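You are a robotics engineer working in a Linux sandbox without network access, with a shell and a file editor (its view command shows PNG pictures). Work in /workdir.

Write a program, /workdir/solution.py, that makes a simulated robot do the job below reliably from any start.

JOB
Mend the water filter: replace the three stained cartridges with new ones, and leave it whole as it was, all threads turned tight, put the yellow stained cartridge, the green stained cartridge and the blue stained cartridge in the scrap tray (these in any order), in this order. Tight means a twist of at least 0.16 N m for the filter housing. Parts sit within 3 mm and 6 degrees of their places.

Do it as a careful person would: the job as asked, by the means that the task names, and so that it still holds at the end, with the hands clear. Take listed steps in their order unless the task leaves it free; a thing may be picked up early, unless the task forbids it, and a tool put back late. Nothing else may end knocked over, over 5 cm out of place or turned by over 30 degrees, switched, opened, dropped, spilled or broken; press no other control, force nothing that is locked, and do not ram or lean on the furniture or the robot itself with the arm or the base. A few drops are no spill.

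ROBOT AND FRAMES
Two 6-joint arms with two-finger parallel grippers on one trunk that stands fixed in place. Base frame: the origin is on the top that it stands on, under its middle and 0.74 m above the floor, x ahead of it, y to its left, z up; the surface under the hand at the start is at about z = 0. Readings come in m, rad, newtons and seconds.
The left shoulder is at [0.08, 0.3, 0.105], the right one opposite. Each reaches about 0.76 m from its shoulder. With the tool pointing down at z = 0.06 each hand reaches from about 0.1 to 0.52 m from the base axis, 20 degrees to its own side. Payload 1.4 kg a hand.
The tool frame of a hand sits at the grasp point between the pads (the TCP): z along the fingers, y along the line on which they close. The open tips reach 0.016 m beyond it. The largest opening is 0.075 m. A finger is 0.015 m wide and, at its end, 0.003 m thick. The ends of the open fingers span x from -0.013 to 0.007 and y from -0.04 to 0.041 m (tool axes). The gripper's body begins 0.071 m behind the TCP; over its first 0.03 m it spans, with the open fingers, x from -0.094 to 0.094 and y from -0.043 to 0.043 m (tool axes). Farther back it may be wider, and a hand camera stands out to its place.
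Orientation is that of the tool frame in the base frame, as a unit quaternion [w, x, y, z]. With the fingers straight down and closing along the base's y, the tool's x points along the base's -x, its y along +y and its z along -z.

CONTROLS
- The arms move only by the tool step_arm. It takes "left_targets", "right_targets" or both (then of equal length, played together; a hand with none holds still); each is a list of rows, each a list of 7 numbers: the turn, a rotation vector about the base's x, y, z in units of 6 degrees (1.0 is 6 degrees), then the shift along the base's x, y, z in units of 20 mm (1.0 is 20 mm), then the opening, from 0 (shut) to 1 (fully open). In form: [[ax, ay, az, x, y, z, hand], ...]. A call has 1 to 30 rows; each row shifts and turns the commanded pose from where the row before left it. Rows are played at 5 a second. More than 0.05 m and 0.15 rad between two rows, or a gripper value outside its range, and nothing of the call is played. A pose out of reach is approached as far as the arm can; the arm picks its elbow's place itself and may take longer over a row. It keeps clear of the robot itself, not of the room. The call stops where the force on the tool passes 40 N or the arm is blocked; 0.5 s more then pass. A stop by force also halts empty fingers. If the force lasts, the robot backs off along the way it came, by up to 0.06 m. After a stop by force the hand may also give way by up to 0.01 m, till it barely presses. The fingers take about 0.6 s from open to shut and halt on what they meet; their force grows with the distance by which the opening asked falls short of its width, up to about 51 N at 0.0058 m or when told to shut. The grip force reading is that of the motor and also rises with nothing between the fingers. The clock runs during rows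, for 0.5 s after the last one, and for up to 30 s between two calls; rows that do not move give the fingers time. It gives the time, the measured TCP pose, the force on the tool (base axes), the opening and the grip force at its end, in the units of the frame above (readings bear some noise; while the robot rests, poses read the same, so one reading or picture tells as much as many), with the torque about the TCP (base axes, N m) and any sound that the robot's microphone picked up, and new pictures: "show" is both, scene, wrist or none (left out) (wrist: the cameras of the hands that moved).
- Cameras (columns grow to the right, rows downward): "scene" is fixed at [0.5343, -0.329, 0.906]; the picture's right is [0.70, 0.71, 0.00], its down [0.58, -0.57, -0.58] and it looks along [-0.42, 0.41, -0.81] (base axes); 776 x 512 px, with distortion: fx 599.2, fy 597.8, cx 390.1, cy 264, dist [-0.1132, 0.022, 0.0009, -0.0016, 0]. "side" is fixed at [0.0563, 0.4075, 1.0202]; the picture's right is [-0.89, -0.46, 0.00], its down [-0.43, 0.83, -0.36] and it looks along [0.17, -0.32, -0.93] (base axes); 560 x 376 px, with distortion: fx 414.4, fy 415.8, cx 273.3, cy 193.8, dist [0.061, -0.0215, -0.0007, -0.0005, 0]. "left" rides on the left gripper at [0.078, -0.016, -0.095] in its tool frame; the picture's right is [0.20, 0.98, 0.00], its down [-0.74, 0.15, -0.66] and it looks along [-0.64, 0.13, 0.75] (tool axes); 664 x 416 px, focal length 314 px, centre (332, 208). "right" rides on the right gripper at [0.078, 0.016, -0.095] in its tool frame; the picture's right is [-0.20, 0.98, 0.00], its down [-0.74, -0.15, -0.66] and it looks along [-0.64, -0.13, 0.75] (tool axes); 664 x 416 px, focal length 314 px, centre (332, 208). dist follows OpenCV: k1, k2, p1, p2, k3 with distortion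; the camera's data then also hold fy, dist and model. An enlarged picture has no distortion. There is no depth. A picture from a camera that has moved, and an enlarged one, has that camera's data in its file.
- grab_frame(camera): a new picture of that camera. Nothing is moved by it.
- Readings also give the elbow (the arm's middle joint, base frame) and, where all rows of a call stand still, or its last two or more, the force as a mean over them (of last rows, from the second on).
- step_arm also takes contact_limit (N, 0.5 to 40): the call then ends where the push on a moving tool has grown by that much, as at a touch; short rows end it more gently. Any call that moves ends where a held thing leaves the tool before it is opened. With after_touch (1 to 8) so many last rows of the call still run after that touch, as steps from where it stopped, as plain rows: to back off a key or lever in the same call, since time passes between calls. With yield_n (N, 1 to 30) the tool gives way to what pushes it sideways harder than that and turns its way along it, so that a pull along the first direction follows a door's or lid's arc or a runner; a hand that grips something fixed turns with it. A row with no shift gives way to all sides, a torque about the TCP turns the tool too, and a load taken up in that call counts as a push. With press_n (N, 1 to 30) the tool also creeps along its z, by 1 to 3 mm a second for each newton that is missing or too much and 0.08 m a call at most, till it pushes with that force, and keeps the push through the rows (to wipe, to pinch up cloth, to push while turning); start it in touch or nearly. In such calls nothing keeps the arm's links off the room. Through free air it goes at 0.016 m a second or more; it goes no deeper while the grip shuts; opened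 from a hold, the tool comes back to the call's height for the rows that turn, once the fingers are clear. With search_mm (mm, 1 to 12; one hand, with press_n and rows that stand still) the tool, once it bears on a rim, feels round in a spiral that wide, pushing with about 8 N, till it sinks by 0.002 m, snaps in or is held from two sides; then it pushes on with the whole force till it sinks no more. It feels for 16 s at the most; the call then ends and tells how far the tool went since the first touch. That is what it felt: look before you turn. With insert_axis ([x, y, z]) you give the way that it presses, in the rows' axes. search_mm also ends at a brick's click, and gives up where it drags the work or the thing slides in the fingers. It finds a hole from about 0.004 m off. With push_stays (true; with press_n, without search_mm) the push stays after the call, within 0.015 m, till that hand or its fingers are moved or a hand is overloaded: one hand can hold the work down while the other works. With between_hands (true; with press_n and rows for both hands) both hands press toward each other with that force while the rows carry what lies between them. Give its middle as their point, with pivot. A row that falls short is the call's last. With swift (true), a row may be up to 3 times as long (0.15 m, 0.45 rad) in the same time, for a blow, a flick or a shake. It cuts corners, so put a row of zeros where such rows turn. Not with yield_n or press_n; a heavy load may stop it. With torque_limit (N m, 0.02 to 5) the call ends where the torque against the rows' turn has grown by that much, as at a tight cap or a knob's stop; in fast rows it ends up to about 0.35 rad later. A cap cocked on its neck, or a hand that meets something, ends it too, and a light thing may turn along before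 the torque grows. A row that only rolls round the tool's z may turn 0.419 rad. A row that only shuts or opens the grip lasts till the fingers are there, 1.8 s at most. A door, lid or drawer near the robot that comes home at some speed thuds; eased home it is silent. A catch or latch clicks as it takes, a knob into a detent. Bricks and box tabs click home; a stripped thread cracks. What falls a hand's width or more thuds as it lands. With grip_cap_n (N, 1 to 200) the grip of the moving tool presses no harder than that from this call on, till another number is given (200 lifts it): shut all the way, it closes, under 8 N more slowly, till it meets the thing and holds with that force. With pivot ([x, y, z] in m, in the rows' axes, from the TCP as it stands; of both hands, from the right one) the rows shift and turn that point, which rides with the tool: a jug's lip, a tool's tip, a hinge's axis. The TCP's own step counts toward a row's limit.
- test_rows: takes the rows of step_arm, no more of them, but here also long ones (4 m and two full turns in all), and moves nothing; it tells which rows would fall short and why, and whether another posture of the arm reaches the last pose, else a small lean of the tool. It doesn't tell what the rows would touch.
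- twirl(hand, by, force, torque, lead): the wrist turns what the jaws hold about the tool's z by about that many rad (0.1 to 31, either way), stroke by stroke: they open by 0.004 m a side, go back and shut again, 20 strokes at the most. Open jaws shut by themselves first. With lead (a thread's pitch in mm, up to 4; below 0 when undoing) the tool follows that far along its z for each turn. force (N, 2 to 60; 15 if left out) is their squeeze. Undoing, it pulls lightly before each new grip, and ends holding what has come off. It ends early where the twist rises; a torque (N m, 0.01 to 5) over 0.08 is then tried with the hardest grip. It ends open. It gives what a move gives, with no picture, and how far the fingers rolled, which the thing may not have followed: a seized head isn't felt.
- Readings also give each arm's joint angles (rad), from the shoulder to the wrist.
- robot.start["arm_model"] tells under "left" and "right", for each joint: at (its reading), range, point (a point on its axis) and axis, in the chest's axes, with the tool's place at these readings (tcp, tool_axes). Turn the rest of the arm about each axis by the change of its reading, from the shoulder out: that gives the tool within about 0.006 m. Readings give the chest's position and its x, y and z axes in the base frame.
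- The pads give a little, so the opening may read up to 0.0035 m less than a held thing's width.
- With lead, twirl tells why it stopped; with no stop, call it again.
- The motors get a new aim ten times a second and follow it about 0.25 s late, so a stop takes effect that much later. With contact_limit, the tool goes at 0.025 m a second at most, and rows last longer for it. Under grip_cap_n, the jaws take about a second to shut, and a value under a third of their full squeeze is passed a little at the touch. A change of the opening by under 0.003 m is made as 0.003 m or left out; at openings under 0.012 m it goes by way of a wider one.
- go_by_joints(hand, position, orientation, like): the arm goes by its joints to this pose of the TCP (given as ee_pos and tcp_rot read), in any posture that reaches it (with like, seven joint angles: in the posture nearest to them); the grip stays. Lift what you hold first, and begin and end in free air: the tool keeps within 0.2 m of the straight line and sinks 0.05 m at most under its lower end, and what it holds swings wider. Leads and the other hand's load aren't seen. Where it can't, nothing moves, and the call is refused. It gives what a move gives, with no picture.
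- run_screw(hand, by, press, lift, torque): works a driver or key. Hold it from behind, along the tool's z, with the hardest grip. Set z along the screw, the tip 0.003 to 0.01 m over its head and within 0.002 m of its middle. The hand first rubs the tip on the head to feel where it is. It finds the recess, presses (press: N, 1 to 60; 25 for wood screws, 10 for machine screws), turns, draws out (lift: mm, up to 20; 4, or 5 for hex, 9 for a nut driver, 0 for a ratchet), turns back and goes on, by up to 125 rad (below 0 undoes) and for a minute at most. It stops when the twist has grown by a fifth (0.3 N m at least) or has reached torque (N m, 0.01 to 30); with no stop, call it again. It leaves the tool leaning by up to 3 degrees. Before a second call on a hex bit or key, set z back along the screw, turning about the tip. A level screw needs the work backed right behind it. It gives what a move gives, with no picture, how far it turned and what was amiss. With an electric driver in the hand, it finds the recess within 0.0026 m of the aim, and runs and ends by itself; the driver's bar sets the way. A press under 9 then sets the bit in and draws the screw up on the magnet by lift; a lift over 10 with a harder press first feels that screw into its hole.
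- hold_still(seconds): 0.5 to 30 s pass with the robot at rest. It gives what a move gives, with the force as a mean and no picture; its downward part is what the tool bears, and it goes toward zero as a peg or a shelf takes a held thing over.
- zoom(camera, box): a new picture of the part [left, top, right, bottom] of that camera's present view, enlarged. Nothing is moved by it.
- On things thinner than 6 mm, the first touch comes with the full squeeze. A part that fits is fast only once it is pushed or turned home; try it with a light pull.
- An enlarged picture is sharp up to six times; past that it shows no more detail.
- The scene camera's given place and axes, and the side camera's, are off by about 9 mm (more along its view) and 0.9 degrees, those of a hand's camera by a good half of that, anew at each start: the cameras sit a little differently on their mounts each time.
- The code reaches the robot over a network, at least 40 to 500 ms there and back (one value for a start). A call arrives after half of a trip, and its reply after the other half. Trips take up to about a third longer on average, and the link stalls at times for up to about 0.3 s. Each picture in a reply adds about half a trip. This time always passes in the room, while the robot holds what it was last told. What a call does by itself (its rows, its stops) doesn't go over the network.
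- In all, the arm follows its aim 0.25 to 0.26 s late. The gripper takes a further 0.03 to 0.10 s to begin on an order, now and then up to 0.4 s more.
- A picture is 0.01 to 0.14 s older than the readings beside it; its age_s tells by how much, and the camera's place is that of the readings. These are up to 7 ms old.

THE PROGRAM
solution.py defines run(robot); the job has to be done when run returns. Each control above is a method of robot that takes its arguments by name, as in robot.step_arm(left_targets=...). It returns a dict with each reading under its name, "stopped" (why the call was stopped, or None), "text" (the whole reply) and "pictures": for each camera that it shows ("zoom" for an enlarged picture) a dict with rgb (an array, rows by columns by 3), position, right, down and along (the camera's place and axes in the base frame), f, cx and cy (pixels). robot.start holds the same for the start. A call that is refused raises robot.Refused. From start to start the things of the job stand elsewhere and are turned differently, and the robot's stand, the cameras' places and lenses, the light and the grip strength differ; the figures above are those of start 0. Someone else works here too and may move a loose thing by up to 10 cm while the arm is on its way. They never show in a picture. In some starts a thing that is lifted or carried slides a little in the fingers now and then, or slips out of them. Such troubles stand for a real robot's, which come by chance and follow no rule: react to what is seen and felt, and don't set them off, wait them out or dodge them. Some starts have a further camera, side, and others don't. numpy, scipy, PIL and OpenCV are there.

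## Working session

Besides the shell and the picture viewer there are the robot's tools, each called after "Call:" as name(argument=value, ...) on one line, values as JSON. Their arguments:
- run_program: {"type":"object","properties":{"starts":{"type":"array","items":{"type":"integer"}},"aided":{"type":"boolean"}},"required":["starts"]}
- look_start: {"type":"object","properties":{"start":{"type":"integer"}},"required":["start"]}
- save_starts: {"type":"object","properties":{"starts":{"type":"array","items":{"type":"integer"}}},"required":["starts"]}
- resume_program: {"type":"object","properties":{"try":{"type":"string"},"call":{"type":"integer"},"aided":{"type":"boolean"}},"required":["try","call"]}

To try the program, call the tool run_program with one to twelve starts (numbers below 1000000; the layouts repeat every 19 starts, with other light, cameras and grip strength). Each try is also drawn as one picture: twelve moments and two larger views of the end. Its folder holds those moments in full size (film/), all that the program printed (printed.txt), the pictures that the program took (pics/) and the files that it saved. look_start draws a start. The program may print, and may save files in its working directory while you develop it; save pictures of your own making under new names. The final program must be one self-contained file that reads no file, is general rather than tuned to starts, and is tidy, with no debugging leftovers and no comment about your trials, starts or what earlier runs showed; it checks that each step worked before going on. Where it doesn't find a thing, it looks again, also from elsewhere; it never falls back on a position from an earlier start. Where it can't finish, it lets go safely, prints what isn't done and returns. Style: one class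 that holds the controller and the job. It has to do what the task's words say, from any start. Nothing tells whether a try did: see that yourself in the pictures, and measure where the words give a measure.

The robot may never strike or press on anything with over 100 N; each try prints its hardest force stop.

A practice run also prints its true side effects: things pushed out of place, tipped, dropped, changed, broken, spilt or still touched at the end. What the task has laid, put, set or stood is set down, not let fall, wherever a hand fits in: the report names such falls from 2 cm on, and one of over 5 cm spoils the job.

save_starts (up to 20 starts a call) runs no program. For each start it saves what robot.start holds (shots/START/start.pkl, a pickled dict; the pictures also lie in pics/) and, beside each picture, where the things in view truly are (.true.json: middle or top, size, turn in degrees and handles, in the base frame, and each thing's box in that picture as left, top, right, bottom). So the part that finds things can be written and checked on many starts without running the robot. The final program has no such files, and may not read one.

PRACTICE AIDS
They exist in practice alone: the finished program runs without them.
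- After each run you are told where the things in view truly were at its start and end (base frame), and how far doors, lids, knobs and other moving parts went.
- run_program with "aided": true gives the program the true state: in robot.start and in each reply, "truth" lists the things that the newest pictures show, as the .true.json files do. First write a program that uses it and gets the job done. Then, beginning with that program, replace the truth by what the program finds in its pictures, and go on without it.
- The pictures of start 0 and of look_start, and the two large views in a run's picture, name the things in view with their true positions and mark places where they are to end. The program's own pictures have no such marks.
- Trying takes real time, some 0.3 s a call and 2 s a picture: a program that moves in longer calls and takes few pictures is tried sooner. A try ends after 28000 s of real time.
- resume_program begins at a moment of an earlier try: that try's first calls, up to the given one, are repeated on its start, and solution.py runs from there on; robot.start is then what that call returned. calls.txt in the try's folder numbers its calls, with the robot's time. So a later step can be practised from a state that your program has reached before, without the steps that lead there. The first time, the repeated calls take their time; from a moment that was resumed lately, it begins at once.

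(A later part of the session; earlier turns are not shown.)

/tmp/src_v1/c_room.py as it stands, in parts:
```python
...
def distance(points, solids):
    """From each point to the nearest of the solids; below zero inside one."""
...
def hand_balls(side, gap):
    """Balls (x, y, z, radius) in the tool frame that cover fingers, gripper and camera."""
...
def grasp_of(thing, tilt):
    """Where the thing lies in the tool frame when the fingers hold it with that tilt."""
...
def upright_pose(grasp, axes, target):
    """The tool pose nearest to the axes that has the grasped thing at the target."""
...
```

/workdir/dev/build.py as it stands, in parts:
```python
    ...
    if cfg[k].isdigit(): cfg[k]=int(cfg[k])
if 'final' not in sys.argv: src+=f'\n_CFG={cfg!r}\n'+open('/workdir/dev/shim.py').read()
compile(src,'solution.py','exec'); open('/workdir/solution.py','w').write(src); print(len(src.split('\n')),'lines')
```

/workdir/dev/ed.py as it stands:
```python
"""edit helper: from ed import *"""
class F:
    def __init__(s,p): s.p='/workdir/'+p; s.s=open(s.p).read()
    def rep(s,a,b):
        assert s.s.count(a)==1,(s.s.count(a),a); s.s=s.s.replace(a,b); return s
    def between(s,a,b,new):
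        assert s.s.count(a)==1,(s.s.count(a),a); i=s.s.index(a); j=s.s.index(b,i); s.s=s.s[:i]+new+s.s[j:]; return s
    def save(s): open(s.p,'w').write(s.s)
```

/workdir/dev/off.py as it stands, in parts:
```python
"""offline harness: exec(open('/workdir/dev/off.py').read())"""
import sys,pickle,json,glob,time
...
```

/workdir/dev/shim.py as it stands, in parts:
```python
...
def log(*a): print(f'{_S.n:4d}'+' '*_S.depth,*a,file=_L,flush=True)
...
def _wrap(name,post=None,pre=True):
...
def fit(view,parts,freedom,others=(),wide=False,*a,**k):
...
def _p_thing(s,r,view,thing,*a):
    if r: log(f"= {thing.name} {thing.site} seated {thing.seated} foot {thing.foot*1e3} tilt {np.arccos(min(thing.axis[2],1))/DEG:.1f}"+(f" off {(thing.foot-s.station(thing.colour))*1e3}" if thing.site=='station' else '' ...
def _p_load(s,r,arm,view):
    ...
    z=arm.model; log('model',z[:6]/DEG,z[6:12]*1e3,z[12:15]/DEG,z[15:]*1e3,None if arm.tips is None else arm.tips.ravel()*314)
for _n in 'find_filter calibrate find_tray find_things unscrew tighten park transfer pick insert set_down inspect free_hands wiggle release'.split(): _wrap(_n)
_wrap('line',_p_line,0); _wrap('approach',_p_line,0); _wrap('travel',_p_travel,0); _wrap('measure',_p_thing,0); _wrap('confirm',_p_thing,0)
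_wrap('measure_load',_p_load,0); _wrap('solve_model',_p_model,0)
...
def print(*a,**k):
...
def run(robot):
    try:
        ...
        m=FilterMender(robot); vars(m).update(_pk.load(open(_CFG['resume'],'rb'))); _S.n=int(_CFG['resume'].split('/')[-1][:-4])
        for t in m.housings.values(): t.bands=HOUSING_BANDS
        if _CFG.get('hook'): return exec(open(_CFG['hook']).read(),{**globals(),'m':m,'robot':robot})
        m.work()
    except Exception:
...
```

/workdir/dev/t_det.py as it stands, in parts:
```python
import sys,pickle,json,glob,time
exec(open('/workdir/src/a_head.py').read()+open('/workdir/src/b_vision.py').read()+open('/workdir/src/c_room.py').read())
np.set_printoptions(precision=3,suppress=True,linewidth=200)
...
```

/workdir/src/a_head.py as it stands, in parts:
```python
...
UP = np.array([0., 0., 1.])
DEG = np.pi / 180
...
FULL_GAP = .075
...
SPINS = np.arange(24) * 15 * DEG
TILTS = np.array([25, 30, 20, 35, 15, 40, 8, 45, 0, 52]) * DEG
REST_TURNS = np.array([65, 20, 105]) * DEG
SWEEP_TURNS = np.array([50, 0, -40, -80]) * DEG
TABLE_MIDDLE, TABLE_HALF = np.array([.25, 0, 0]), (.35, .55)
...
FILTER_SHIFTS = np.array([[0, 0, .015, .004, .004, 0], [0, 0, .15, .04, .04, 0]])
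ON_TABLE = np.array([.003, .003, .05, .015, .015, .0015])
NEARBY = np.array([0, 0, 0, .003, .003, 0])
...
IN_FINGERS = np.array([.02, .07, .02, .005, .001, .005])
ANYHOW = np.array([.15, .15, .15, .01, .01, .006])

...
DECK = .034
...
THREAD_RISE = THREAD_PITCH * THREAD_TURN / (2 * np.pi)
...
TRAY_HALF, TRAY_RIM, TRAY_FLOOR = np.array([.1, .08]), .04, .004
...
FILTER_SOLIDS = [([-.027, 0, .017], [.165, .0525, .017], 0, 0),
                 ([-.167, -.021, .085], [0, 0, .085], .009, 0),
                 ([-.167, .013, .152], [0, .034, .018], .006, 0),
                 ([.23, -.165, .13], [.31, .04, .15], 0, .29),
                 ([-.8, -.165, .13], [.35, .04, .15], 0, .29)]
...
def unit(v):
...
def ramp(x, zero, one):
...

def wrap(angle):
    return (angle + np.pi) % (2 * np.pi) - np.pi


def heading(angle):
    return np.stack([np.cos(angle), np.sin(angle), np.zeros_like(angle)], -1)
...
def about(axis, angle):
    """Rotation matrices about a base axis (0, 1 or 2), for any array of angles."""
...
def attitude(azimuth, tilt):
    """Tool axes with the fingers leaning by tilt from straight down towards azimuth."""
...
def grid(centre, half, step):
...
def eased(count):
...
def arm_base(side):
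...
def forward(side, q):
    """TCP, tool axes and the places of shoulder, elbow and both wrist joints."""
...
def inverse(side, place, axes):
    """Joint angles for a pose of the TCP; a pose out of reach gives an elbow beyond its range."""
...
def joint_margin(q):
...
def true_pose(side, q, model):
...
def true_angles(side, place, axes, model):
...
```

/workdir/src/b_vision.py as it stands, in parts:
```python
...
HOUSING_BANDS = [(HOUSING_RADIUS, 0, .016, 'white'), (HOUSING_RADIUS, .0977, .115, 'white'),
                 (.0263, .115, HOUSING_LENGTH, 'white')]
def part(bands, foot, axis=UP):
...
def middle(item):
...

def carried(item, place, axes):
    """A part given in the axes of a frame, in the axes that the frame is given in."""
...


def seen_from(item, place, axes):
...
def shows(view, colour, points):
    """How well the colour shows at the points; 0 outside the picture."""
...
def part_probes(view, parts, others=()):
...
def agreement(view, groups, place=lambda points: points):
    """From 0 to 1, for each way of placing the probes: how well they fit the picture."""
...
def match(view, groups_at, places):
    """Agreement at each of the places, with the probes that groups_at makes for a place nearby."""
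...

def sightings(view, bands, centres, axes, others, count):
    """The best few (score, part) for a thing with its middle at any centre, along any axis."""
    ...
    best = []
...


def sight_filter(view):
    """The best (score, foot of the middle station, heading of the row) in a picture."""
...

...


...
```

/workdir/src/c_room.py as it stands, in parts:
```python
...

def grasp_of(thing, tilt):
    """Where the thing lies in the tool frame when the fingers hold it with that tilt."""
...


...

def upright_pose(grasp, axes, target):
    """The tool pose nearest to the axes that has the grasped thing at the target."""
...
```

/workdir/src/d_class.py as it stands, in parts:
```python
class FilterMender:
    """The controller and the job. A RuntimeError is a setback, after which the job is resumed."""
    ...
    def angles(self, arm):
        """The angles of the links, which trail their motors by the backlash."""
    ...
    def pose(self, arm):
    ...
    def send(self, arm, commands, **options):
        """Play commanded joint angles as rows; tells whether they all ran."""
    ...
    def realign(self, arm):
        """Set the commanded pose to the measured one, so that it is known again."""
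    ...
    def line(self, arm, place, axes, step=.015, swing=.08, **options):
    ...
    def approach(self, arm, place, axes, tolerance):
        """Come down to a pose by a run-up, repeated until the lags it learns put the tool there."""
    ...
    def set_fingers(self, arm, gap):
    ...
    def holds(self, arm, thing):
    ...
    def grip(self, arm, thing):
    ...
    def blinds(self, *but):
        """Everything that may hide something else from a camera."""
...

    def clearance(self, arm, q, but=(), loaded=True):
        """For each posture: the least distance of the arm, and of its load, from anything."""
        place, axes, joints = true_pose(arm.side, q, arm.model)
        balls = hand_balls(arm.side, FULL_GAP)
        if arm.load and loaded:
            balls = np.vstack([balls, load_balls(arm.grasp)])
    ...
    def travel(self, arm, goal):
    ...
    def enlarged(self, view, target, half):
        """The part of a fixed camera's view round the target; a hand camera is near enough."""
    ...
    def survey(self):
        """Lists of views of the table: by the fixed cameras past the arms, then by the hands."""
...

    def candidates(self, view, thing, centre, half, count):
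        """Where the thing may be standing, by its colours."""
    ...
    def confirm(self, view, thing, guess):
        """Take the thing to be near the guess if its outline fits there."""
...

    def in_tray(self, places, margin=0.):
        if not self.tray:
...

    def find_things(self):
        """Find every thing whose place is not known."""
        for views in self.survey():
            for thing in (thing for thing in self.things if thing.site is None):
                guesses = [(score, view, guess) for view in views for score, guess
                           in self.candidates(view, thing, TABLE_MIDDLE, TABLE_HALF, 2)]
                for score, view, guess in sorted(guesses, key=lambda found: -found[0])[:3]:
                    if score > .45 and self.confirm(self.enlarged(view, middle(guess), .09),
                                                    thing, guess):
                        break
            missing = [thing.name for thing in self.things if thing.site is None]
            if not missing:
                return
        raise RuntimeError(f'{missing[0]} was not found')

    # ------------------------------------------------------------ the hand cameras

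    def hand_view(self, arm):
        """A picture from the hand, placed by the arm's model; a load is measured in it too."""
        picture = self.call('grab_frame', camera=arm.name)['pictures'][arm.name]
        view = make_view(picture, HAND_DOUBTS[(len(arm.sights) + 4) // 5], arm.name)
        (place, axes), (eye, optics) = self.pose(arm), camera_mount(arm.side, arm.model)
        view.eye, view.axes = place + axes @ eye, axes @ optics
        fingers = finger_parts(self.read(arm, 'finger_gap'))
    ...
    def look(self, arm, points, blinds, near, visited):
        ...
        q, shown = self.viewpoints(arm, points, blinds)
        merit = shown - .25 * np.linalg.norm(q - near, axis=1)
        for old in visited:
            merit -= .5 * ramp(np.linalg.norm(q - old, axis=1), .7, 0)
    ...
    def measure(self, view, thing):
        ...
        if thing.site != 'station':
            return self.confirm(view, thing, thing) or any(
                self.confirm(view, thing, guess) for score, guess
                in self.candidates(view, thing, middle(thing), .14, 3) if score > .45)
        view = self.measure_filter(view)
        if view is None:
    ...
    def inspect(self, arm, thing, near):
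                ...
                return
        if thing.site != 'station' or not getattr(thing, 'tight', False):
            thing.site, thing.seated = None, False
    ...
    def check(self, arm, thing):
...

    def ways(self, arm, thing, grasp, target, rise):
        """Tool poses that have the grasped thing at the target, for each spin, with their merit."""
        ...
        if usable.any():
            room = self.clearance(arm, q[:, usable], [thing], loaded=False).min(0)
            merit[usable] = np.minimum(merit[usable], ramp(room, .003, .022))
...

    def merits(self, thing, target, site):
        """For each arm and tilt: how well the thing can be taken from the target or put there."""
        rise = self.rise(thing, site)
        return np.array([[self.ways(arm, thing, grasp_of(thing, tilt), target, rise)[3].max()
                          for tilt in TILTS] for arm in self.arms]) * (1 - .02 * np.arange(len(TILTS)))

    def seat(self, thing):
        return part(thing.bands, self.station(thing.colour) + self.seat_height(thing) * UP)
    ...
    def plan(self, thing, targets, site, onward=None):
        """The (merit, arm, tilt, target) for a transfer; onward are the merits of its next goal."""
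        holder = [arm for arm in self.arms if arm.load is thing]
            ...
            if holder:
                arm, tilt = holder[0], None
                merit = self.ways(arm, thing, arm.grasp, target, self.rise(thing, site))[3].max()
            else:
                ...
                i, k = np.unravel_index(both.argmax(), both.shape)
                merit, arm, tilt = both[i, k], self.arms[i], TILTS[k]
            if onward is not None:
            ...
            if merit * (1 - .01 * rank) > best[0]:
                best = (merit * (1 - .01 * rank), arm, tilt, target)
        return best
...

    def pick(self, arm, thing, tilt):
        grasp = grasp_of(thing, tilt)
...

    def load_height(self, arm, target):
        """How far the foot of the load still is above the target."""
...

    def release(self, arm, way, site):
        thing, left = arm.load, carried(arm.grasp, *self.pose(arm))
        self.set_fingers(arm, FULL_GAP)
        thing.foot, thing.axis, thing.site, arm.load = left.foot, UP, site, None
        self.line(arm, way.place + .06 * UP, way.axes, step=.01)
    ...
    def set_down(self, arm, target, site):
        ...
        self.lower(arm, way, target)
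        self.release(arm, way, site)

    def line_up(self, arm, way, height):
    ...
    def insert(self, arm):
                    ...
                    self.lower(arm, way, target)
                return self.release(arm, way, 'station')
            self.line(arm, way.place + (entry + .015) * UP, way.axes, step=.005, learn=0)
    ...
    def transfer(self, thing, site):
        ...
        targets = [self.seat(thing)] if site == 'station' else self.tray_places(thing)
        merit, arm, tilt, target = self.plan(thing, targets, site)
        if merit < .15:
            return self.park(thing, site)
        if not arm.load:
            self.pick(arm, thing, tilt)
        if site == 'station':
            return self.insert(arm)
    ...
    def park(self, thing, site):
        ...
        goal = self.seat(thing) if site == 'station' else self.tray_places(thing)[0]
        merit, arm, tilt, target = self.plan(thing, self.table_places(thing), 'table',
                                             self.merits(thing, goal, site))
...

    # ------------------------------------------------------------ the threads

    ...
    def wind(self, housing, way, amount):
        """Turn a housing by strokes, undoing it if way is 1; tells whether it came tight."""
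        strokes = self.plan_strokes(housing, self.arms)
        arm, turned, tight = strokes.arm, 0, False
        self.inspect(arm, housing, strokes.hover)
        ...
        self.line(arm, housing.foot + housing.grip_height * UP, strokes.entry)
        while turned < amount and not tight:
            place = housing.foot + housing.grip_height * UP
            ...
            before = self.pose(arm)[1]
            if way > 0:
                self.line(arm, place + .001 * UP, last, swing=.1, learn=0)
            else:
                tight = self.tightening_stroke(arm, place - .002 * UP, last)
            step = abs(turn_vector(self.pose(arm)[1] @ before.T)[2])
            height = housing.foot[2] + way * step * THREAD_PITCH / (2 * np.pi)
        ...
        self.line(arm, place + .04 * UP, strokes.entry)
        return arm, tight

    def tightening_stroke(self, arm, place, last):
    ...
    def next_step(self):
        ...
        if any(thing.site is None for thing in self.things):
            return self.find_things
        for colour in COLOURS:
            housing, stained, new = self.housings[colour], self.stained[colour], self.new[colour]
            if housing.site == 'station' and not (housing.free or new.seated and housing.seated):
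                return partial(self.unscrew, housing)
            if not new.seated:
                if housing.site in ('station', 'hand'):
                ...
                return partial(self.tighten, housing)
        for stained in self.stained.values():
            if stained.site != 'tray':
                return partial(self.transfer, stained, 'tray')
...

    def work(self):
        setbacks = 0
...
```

```bash
cd /workdir
cd dev; python - <<'E'
from ed import *
F('src/a_head.py').rep("""REST_TURNS =""","""FALLEN_TILTS = np.array([55, 48, 62, 40, 70, 25, 90, -55, -48, -62, -40, -70, -90]) * DEG
REST_TURNS =""").rep("ON_TABLE = np.array([.003, .003, .05, .015, .015, .0015])","ON_TABLE = np.array([.003, .003, .001, .015, .015, .0015])").rep(
"ANYHOW = np.array([.15, .15, .15, .01, .01, .006])","ANYHOW = np.array([.12, .12, .12, .012, .012, .005])").rep('''def wrap(angle):
    return (angle + np.pi) % (2 * np.pi) - np.pi


''','').rep('''def carried(item''','''def centred(bands, centre, axis):
    return part(bands, centre - axis * bands[-1][2] / 2, axis)


def upright(item):
    return item.axis[2] > .99


def carried(item''').save()
F('src/b_vision.py').between("def sightings(","def sight_filter(",'''def sightings(view, bands, centres, axis, others):
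    """The best few (score, part) for a thing along the axis with its middle at any centre."""
    ends = [centres + sign * (bands[-1][2] / 2 - .006) * axis for sign in (-1, 1)]
    centres = centres[np.maximum(*(shows(view, bands[0][3], end) for end in ends)) > .3]
    scores = match(view, lambda at: part_probes(view, [centred(bands, at, axis)], others), centres)
    found = []
    while len(found) < 3 and scores.max(initial=0) > .45:
        best = centres[scores.argmax()]
        found.append((scores.max(), centred(bands, best, axis)))
        scores[np.linalg.norm(centres - best, axis=1) < .04] = 0
    return found


''').save()
F('src/c_room.py').between("def grasp_of(","def upright_pose(",'''def grasp_of(thing, tilt, height=None, short=0.):
    """Where the thing lies in the tool frame when the fingers hold it with that tilt.

    They hold it at that height above its foot, with the TCP that far short of its axis.
    """
    axis = UP @ attitude(0., tilt)
    across = unit(UP - axis[2] * axis)
    return part(thing.bands, short * across - (height or thing.grip_height) * axis, axis)


def grasps(thing):
    """The ways to hold a thing, the best first. One that has fallen may be held by its foot too."""
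    if not thing.fallen:
        return [grasp_of(thing, tilt) for tilt in TILTS]
    return ([grasp_of(thing, tilt, short=.006) for tilt in FALLEN_TILTS]
            + [grasp_of(thing, tilt, thing.length - thing.grip_height, .006)
               for tilt in np.array([90, -90, 115, -115]) * DEG])


def make_thing(name, colour, bands, grip_depth):
    return Record(name=name, colour=colour, bands=bands, foot=None, axis=UP, site=None,
                  seated=False, fallen=False, tight=False, radius=bands[0][0],
                  length=bands[-1][2], grip_height=bands[-1][2] - grip_depth)


''').save()
f=F('src/d_class.py')
f.rep("""    def clearance(self, arm, q, but=(), loaded=True):
        \"\"\"For each posture: the least distance of the arm, and of its load, from anything.\"\"\"
        place, axes, joints = true_pose(arm.side, q, arm.model)
        balls = hand_balls(arm.side, FULL_GAP)
""","""    def clearance(self, arm, q, but=(), loaded=True, gap=FULL_GAP):
        \"\"\"For each posture: the least distance of the arm, and of its load, from anything.\"\"\"
        place, axes, joints = true_pose(arm.side, q, arm.model)
        balls = hand_balls(arm.side, gap)
""")
f.between("    def candidates(","    def in_tray(",'''    def candidates(self, view, thing, centre, half):
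        """The best few (score, part) for where the thing may stand or lie, by its colours."""
        others, solids, seat = self.blinds(thing), self.solids(thing), self.seat(thing)
        spots = grid(centre * [1, 1, 0], half, .005)
        spots[:, 2] = self.floor(spots)
        axes, found = [UP], []
        if thing.foot is not None:
            axes += [*heading(SPINS if thing.bands is HOUSING_BANDS else SPINS[:12])]
            found.append((float(agreement(view, part_probes(view, [seat], others))), seat))
        for height, group in ((thing.length / 2, axes[:1]), (thing.radius, axes[1:])):
            centres = spots + height * UP
            centres = centres[distance(centres, solids) > thing.radius - .008]
            for axis in group:
                found += sightings(view, thing.bands, centres, axis, others)
        best = []
        for score, item in sorted(found, key=lambda pair: -pair[0]):
            if score > .45 and not any(np.linalg.norm(middle(item) - middle(other)) < .03
                                       and upright(item) == upright(other) for _, other in best):
                best.append((score, item))
        return best[:4]

    def examine(self, view, thing, guess):
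        """How well, from 0 to 1, the thing's outline fits near the guess, and the part that fits."""
        score, share = (.45, .28) if self.in_tray(middle(guess)) else (.62, .45)
        guesses, freedom = [guess], ON_TABLE
        if not upright(guess) or guess.foot[2] > DECK / 2:
            freedom = ANYHOW
        if not upright(guess) and thing.bands is HOUSING_BANDS:
            guesses.append(centred(thing.bands, middle(guess), -guess.axis))
        for wide in (False, True):
            fits = [fit(view, [item], freedom, self.blinds(thing), wide) for item in guesses]
            seen = max(fits, key=lambda seen: seen.score * seen.share)
            if seen.score > score and seen.share > share and seen.edges > 25:
                return seen.score * seen.share, seen.parts[0]
        return 0, None

    def settle(self, thing, findings):
        """Take the best of the findings to be the thing; tells whether there was any."""
        quality, item = max(findings, key=lambda found: found[0], default=(0, None))
        if quality:
            thing.foot, thing.axis, thing.seated = item.foot, item.axis, False
            thing.site = 'tray' if self.in_tray(middle(item)) else 'table'
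            thing.fallen = not upright(item) or item.foot[2] > DECK / 2
            if item.axis[2] > .95 and np.linalg.norm(item.foot - self.seat(thing).foot) < .025:
                thing.site, thing.fallen = 'station', False
        return quality > 0

    def floor(self, places):
        """The height of the surface at the places: table, tray or the filter's deck."""
        centre, half, _, _ = FILTER_SOLIDS[0]
        local = (places - self.centre) @ about(2, self.row) - centre
        return DECK * (np.abs(local) < half)[..., :2].all(-1) + TRAY_FLOOR * self.in_tray(places)

''')
f.between("    def find_things(","    # ------------------------------------------------------------ the hand cameras",'''    def find_things(self):
        """Find every thing whose place is not known; one that was lost gets a close look too."""
        missing = [thing for thing in self.things if thing.site is None]
        lost = [thing for thing in missing if thing.foot is not None]
        for views in self.survey():
            for thing in missing:
                guesses = sorted(((score, view, guess) for view in views for score, guess
                                  in self.candidates(view, thing, TABLE_MIDDLE, TABLE_HALF)),
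                                 key=lambda found: -found[0])
                self.settle(thing, [self.examine(self.enlarged(view, middle(item), .09), thing, item)
                                    for score, view, item in guesses[:5]
                                    if score > .75 * guesses[0][0]])
            missing = [thing for thing in missing if thing.site is None]
            if not missing:
                break
        else:
            raise RuntimeError(f'{missing[0].name} was not found')
        for thing in lost:
            arm = min(self.arms, key=lambda arm: bool(arm.load)
                      + abs(np.linalg.norm(middle(thing) - arm_base(arm.side)) - .35))
            self.inspect(arm, thing, None)

''')
f.rep("""        merit = shown - .25 * np.linalg.norm(q - near, axis=1)
""","""        merit = shown - (0 if near is None else .25 * np.linalg.norm(q - near, axis=1))
""")
f.rep("""            return self.confirm(view, thing, thing) or any(
                self.confirm(view, thing, guess) for score, guess
                in self.candidates(view, thing, middle(thing), .14, 3) if score > .45)
""","""            findings = [self.examine(view, thing, thing)]
            if findings[0][0] < .5:
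                findings += [self.examine(view, thing, guess) for _, guess
                             in self.candidates(view, thing, middle(thing), .14)]
            return self.settle(thing, findings) and (thing.site != 'station'
                                                     or self.measure(view, thing))
""")
f.rep("if thing.site != 'station' or not getattr(thing, 'tight', False):","if not thing.tight:")
f.rep('''    def ways(self, arm, thing, grasp, target, rise):''','''    def ways(self, arm, thing, grasp, target, rise, gap=FULL_GAP):''')
f.rep("room = self.clearance(arm, q[:, usable], [thing], loaded=False).min(0)","room = self.clearance(arm, q[:, usable], [thing], False, gap).min(0)")
f.between("    def merits(","    def seat(self",'''    def merits(self, thing, target, site):
        """For each arm and grasp: how well the thing can be taken from the target or put there."""
        rise = self.rise(thing, site)
        return np.array([[self.ways(arm, thing, grasp, target, rise)[3].max() * (1 - .02 * rank)
                          for rank, grasp in enumerate(grasps(thing))] for arm in self.arms])

''')
f.rep('"""The (merit, arm, tilt, target) for','"""The (merit, arm, grasp, target) for').rep("""                arm, tilt = holder[0], None
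                merit = self.ways(arm, thing, arm.grasp, target, self.rise(thing, site))[3].max()""","""                arm, grasp = holder[0], holder[0].grasp
                merit = self.ways(arm, thing, grasp, target, self.rise(thing, site))[3].max()""").rep(
"merit, arm, tilt = both[i, k], self.arms[i], TILTS[k]","merit, arm, grasp = both[i, k], self.arms[i], grasps(thing)[k]").rep(
"best = (merit * (1 - .01 * rank), arm, tilt, target)","best = (merit * (1 - .01 * rank), arm, grasp, target)")
f.between("    def pick(","    def load_height(",'''    def pick(self, arm, thing, grasp):
        if arm.load is thing:
            return
        self.inspect(arm, thing, self.best_way(arm, thing, grasp, thing, thing.site).hover)
        way = self.best_way(arm, thing, grasp, thing, thing.site)
        self.travel(arm, true_angles(arm.side, way.place + .055 * UP, way.axes, arm.model))
        self.approach(arm, way.place + self.check(arm, thing), way.axes, .002)
        self.grip(arm, thing)
        grasp = seen_from(thing, *self.pose(arm))
        grasp.foot[1] -= (grasp.foot - (grasp.foot @ grasp.axis) * grasp.axis)[1]
        if thing.site == 'station' and thing.bands is HOUSING_BANDS:
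            before = self.pose(arm)[0]
            self.line(arm, before + .011 * UP, way.axes, step=.005, learn=0)
            thing.free = self.pose(arm)[0][2] > before[2] + .003
            if not thing.free:
                raise RuntimeError(f'{thing.name} is still on its thread')
        arm.load, arm.grasp, thing.site, thing.seated = thing, grasp, 'hand', False
        self.line(arm, way.above, way.axes, step=.01, learn=.3)
        if not self.holds(arm, thing):
            raise RuntimeError(f'{thing.name} slipped out of the fingers')

''')
f.rep("""    def release(self, arm, way, site):""","""    def release(self, arm, way, target, site):""").rep(
"thing.foot, thing.axis, thing.site, arm.load = left.foot, UP, site, None","thing.foot, thing.axis, thing.site, arm.load = left.foot, target.axis, site, None").rep(
"        self.release(arm, way, site)\n","        self.release(arm, way, target, site)\n").rep("return self.release(arm, way, 'station')","return self.release(arm, way, target, 'station')")
f.rep("""        merit, arm, tilt, target = self.plan(thing, targets, site)
        if merit < .15:
            return self.park(thing, site)
        if not arm.load:
            self.pick(arm, thing, tilt)
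""","""        merit, arm, grasp, target = self.plan(thing, targets, site)
        if merit < .15:
            return self.park(thing, site)
        self.pick(arm, thing, grasp)
""")
f.between("        merit, arm, tilt, target = self.plan(thing, self.table_places","    # ------------------------------------------------------------ the threads",'''        merit, arm, grasp, target = self.plan(thing, self.table_places(thing), 'table',
                                              self.merits(thing, goal, site))
        if not merit:
            raise RuntimeError(f'no way was found to move {thing.name}')
        self.pick(arm, thing, grasp)
        self.set_down(arm, target, 'table')

    def stand_up(self, thing):
        """Stand a fallen thing on the table; first, if need be, drag it clear or lay it anew."""
        places = self.table_places(thing)[::2]
        merit, arm, grasp, target = self.plan(thing, places, 'table')
        if merit < .15:
            onward = np.max([self.merits(thing, place, 'table') for place in places[:60:6]], 0)
            centres = np.array([place.foot for place in places]) + thing.radius * UP
            roomy = centres[distance(centres, self.solids(thing)) > .08]
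            targets = [centred(thing.bands, centre, axis) for centre in roomy[::2]
                       for axis in heading(SPINS[::2])]
            merit, arm, grasp, target = self.plan(thing, targets, 'table', onward)
        if merit < .15 and thing.site != 'hand':
            return self.drag(thing)
        if not merit:
            raise RuntimeError(f'no way was found to move {thing.name}')
        self.pick(arm, thing, grasp)
        self.set_down(arm, target, 'table')

    def drag_way(self, thing, arms):
        """The arm and the pose that bring both fingertips just above the thing's back."""
        best = Record(merit=0)
        for arm, tilt in product(arms, np.array([90, -90, 70, -70]) * DEG):
            grasp = grasp_of(thing, tilt, thing.length / 2, thing.radius + .032)
            place, axes, hover, merit = self.ways(arm, thing, grasp, thing, .04, thing.radius)
            merit *= ramp(-axes[:, 2, 2], .6, 1)
            i = merit.argmax()
            if merit[i] > best.merit:
                best = Record(merit=merit[i], arm=arm, place=place[i], axes=axes[i], hover=hover[i])
        if not best.merit:
            raise RuntimeError(f'no hand can get at {thing.name}')
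        return best

    def drag(self, thing):
        """Press the fingertips lightly on a lying thing and slide it to where it has more room."""
        way = self.drag_way(thing, self.arms)
        arm = way.arm
        self.inspect(arm, thing, way.hover)
        way = self.drag_way(thing, [arm])
        shifts = np.arange(7)[:, None, None] * .01 * heading(SPINS)
        core = thing.foot + np.outer(np.linspace(.01, thing.length - .01, 5), thing.axis)
        room = distance(core + shifts[..., None, :], self.solids(thing)).min(-1)
        q = true_angles(arm.side, way.place + shifts, way.axes, arm.model)
        hand = np.minimum(self.clearance(arm, q, [thing], gap=thing.radius), joint_margin(q))
        merit = np.minimum(room, .07) - 9 * np.maximum(room[0] - np.minimum.accumulate(room), 0)
        merit[np.minimum.accumulate(hand) < .002] = -1
        shift = shifts.reshape(-1, 3)[merit.argmax()]
        self.travel(arm, way.hover)
        self.set_fingers(arm, thing.radius)
        self.approach(arm, way.place + .012 * way.axes[:, 2], way.axes, .003)
        start = forward(arm.side, arm.command)
        t = np.r_[np.zeros(8), eased(20)][:, None]
        self.send(arm, inverse(arm.side, start[0] + t * shift, np.tile(start[1], (len(t), 1, 1))),
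                  press_n=3)
        self.realign(arm)
        self.line(arm, self.pose(arm)[0] + .05 * UP, way.axes, step=.006)
        thing.foot = thing.foot + shift
        self.set_fingers(arm, FULL_GAP)
        self.inspect(arm, thing, self.angles(arm))

''')
f.rep('''"""Turn a housing by strokes, undoing it if way is 1; tells whether it came tight."""''','''"""Turn a housing by strokes, undoing it if way is 1; tells whether the thread ended."""''')
f.rep("arm, turned, tight = strokes.arm, 0, False","arm, turned, ended = strokes.arm, 0, False").rep("while turned < amount and not tight:","while turned < amount and not ended:")
f.rep("""            if way > 0:
                self.line(arm, place + .001 * UP, last, swing=.1, learn=0)
            else:
                tight = self.tightening_stroke(arm, place - .002 * UP, last)
""","""            if way < 0:
                ended = self.tightening_stroke(arm, place - .002 * UP, last)
            elif housing.foot[2] < DECK + THREAD_RISE / 2:
                self.line(arm, place + .002 * UP, last, swing=.1, learn=0)
            else:
                ended = not self.line(arm, place + .003 * UP, last, swing=.1, learn=0,
                                      torque_limit=.4)
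""").rep("        return arm, tight\n","        return arm, ended\n")
f.rep("""            return self.find_things
        for colour""","""            return self.find_things
        held = [arm.load for arm in self.arms if arm.load]
        for thing in held or self.things:
            if thing.fallen and not (thing.site == 'tray' and thing is self.stained[thing.colour]):
                return partial(self.stand_up, thing)
        for colour""").rep("""        for stained in self.stained.values():
            if stained.site != 'tray':""","""        for stained in held or self.stained.values():
            if stained.site != 'tray':""")
f.s=f.s[:f.s.index("    def work(self):")]+'''    def attempt(self, step):
        """Take a step; tells whether it went without a setback."""
        try:
            step()
            return True
        except RuntimeError as setback:
            print(f'Setback: {setback}.')
            if step != self.free_hands:
                self.attempt(self.free_hands)
            return False

    def not_done(self):
        left = [f'{new.name} is not in the filter' for new in self.new.values() if not new.seated]
        left += [f'{item.name} is not tight' for item in self.housings.values() if not item.tight]
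        return left + [f'{stained.name} is not in the scrap tray'
                       for stained in self.stained.values() if stained.site != 'tray']

    def work(self):
        setbacks = 0
        for _ in range(90):
            step = self.next_step()
            if step is None or setbacks > 20:
                break
            if not self.attempt(step):
                setbacks += 8 if step == self.find_things else 1
        for arm in self.arms:
            if arm.load:
                self.attempt(partial(self.put_aside, arm))
        for arm in self.arms:
            self.attempt(partial(self.rest, arm))
        left = self.not_done()
        print(f"Not done: {'; '.join(left)}." if left else 'The job is done.')

    def put_aside(self, arm):
        """Set the load down on the table, standing or lying, so that the job can be given up."""
        thing = arm.load
        places = self.table_places(thing)[:60:3]
        places += [centred(thing.bands, place.foot + thing.radius * UP, axis)
                   for place in places[:5] for axis in heading(SPINS[::3])]
        merit, _, _, target = self.plan(thing, places, 'table')
        if not merit:
            raise RuntimeError(f'no place was found for {thing.name}')
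        self.set_down(arm, target, 'table')


def run(robot):
    mender = FilterMender(robot)
    mender.attempt(mender.begin)
    mender.work()
'''
f.save()
s=F('dev/shim.py')
s.rep("_wrap('confirm',_p_thing,0)","_wrap('settle',lambda s,r,t,f:(log('findings',[(round(q,2),None if i is None else (middle(i)*1e3).round().tolist()) for q,i in f]),_p_thing(s,r,None,t)),0)")
s.rep("free_hands wiggle release'","free_hands wiggle release stand_up drag put_aside'")
s.rep("tilt {np.arccos(min(thing.axis[2],1))/DEG:.1f}\"","tilt {np.arccos(min(thing.axis[2],1))/DEG:.1f} hd {np.arctan2(thing.axis[1],thing.axis[0])/DEG:.0f}\"")
s.rep("        for t in m.housings.values(): t.bands=HOUSING_BANDS\n","        for t in m.housings.values(): t.bands=HOUSING_BANDS\n        for t in m.things: vars(t).setdefault('fallen',False); vars(t).setdefault('tight',False)\n")
s.save()
F('dev/off.py').rep("    for t in m.housings.values(): t.bands=HOUSING_BANDS\n    return m","    for t in m.housings.values(): t.bands=HOUSING_BANDS\n    for t in m.things: vars(t).setdefault('fallen',False); vars(t).setdefault('tight',False)\n    return m").save()
E
cd ..; python dev/build.py; for r in 021_start14 022_start15 022_start13 022_start9; do ls runs/$r/cp | sort -n | tr '\n' ' '; echo; done; cat runs/021_start14/pics/215_scene.json | head -c 900
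```

```text
1736 lines
4.pkl 10.pkl 23.pkl 37.pkl 41.pkl 46.pkl 94.pkl 112.pkl 137.pkl 163.pkl 178.pkl 218.pkl 258.pkl 298.pkl 338.pkl 378.pkl 418.pkl 458.pkl 498.pkl 538.pkl 578.pkl 618.pkl 658.pkl 
4.pkl 10.pkl 22.pkl 36.pkl 39.pkl 44.pkl 111.pkl 129.pkl 148.pkl 172.pkl 191.pkl 241.pkl 276.pkl 294.pkl 312.pkl 335.pkl 346.pkl 385.pkl 425.pkl 
4.pkl 10.pkl 23.pkl 38.pkl 41.pkl 46.pkl 113.pkl 134.pkl 147.pkl 172.pkl 230.pkl 258.pkl 269.pkl 302.pkl 319.pkl 331.pkl 339.pkl 344.pkl 352.pkl 364.pkl 372.pkl 377.pkl 385.pkl 397.pkl 405.pkl 410.pkl 418.pkl 430.pkl 438.pkl 443.pkl 451.pkl 
4.pkl 10.pkl 22.pkl 39.pkl 42.pkl 47.pkl 114.pkl 126.pkl 165.pkl 205.pkl 
{"position": [0.8229, 0.0809, 0.8376], "right": [0.0549, 0.9985, 0.0], "down": [0.7895, -0.0434, -0.6122], "along": [-0.6113, 0.0336, -0.7907], "f": 469.4, "cx": 390.1, "cy": 264.0, "fy": 468.4, "dist": [-0.1132, 0.022, 0.0009, -0.0016, 0], "model": "radial", "age_s": 0.111}Traceback (most recent call last):
  File "<stdin>", line 8, in <module>
  File "/workdir/dev/ed.py", line 5, in rep
    assert s.s.count(a)==1,(s.s.count(a),a); s.s=s.s.replace(a,b); return s
           ^^^^^^^^^^^^^^^
AssertionError: (0, 'def carried(item')
```

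```bash
cd /tmp/bash_jobs.$UID/ && ls -t | head -3 && ls $(ls -t | sed -n 2p); grep -l "def drag_way" -r . 2>/dev/null | head; grep -n "^def \|^# ---" /workdir/src/b_vision.py | head -12
```

```text
9c36179a12ce
9c36179a12ce
3:# ---------------------------------------------------------------- shapes
5:def cartridge_bands(colour, pleats):
15:def part(bands, foot, axis=UP):
19:def ring(colour, foot):
23:def middle(item):
27:def carried(item, place, axes):
32:def seen_from(item, place, axes):
36:def finger_parts(gap):
42:def circle(item, eye, radius, heights, angles):
50:def hidden(points, eye, parts):
68:def outlines(eye, item):
103:def probes(eye, item):
```

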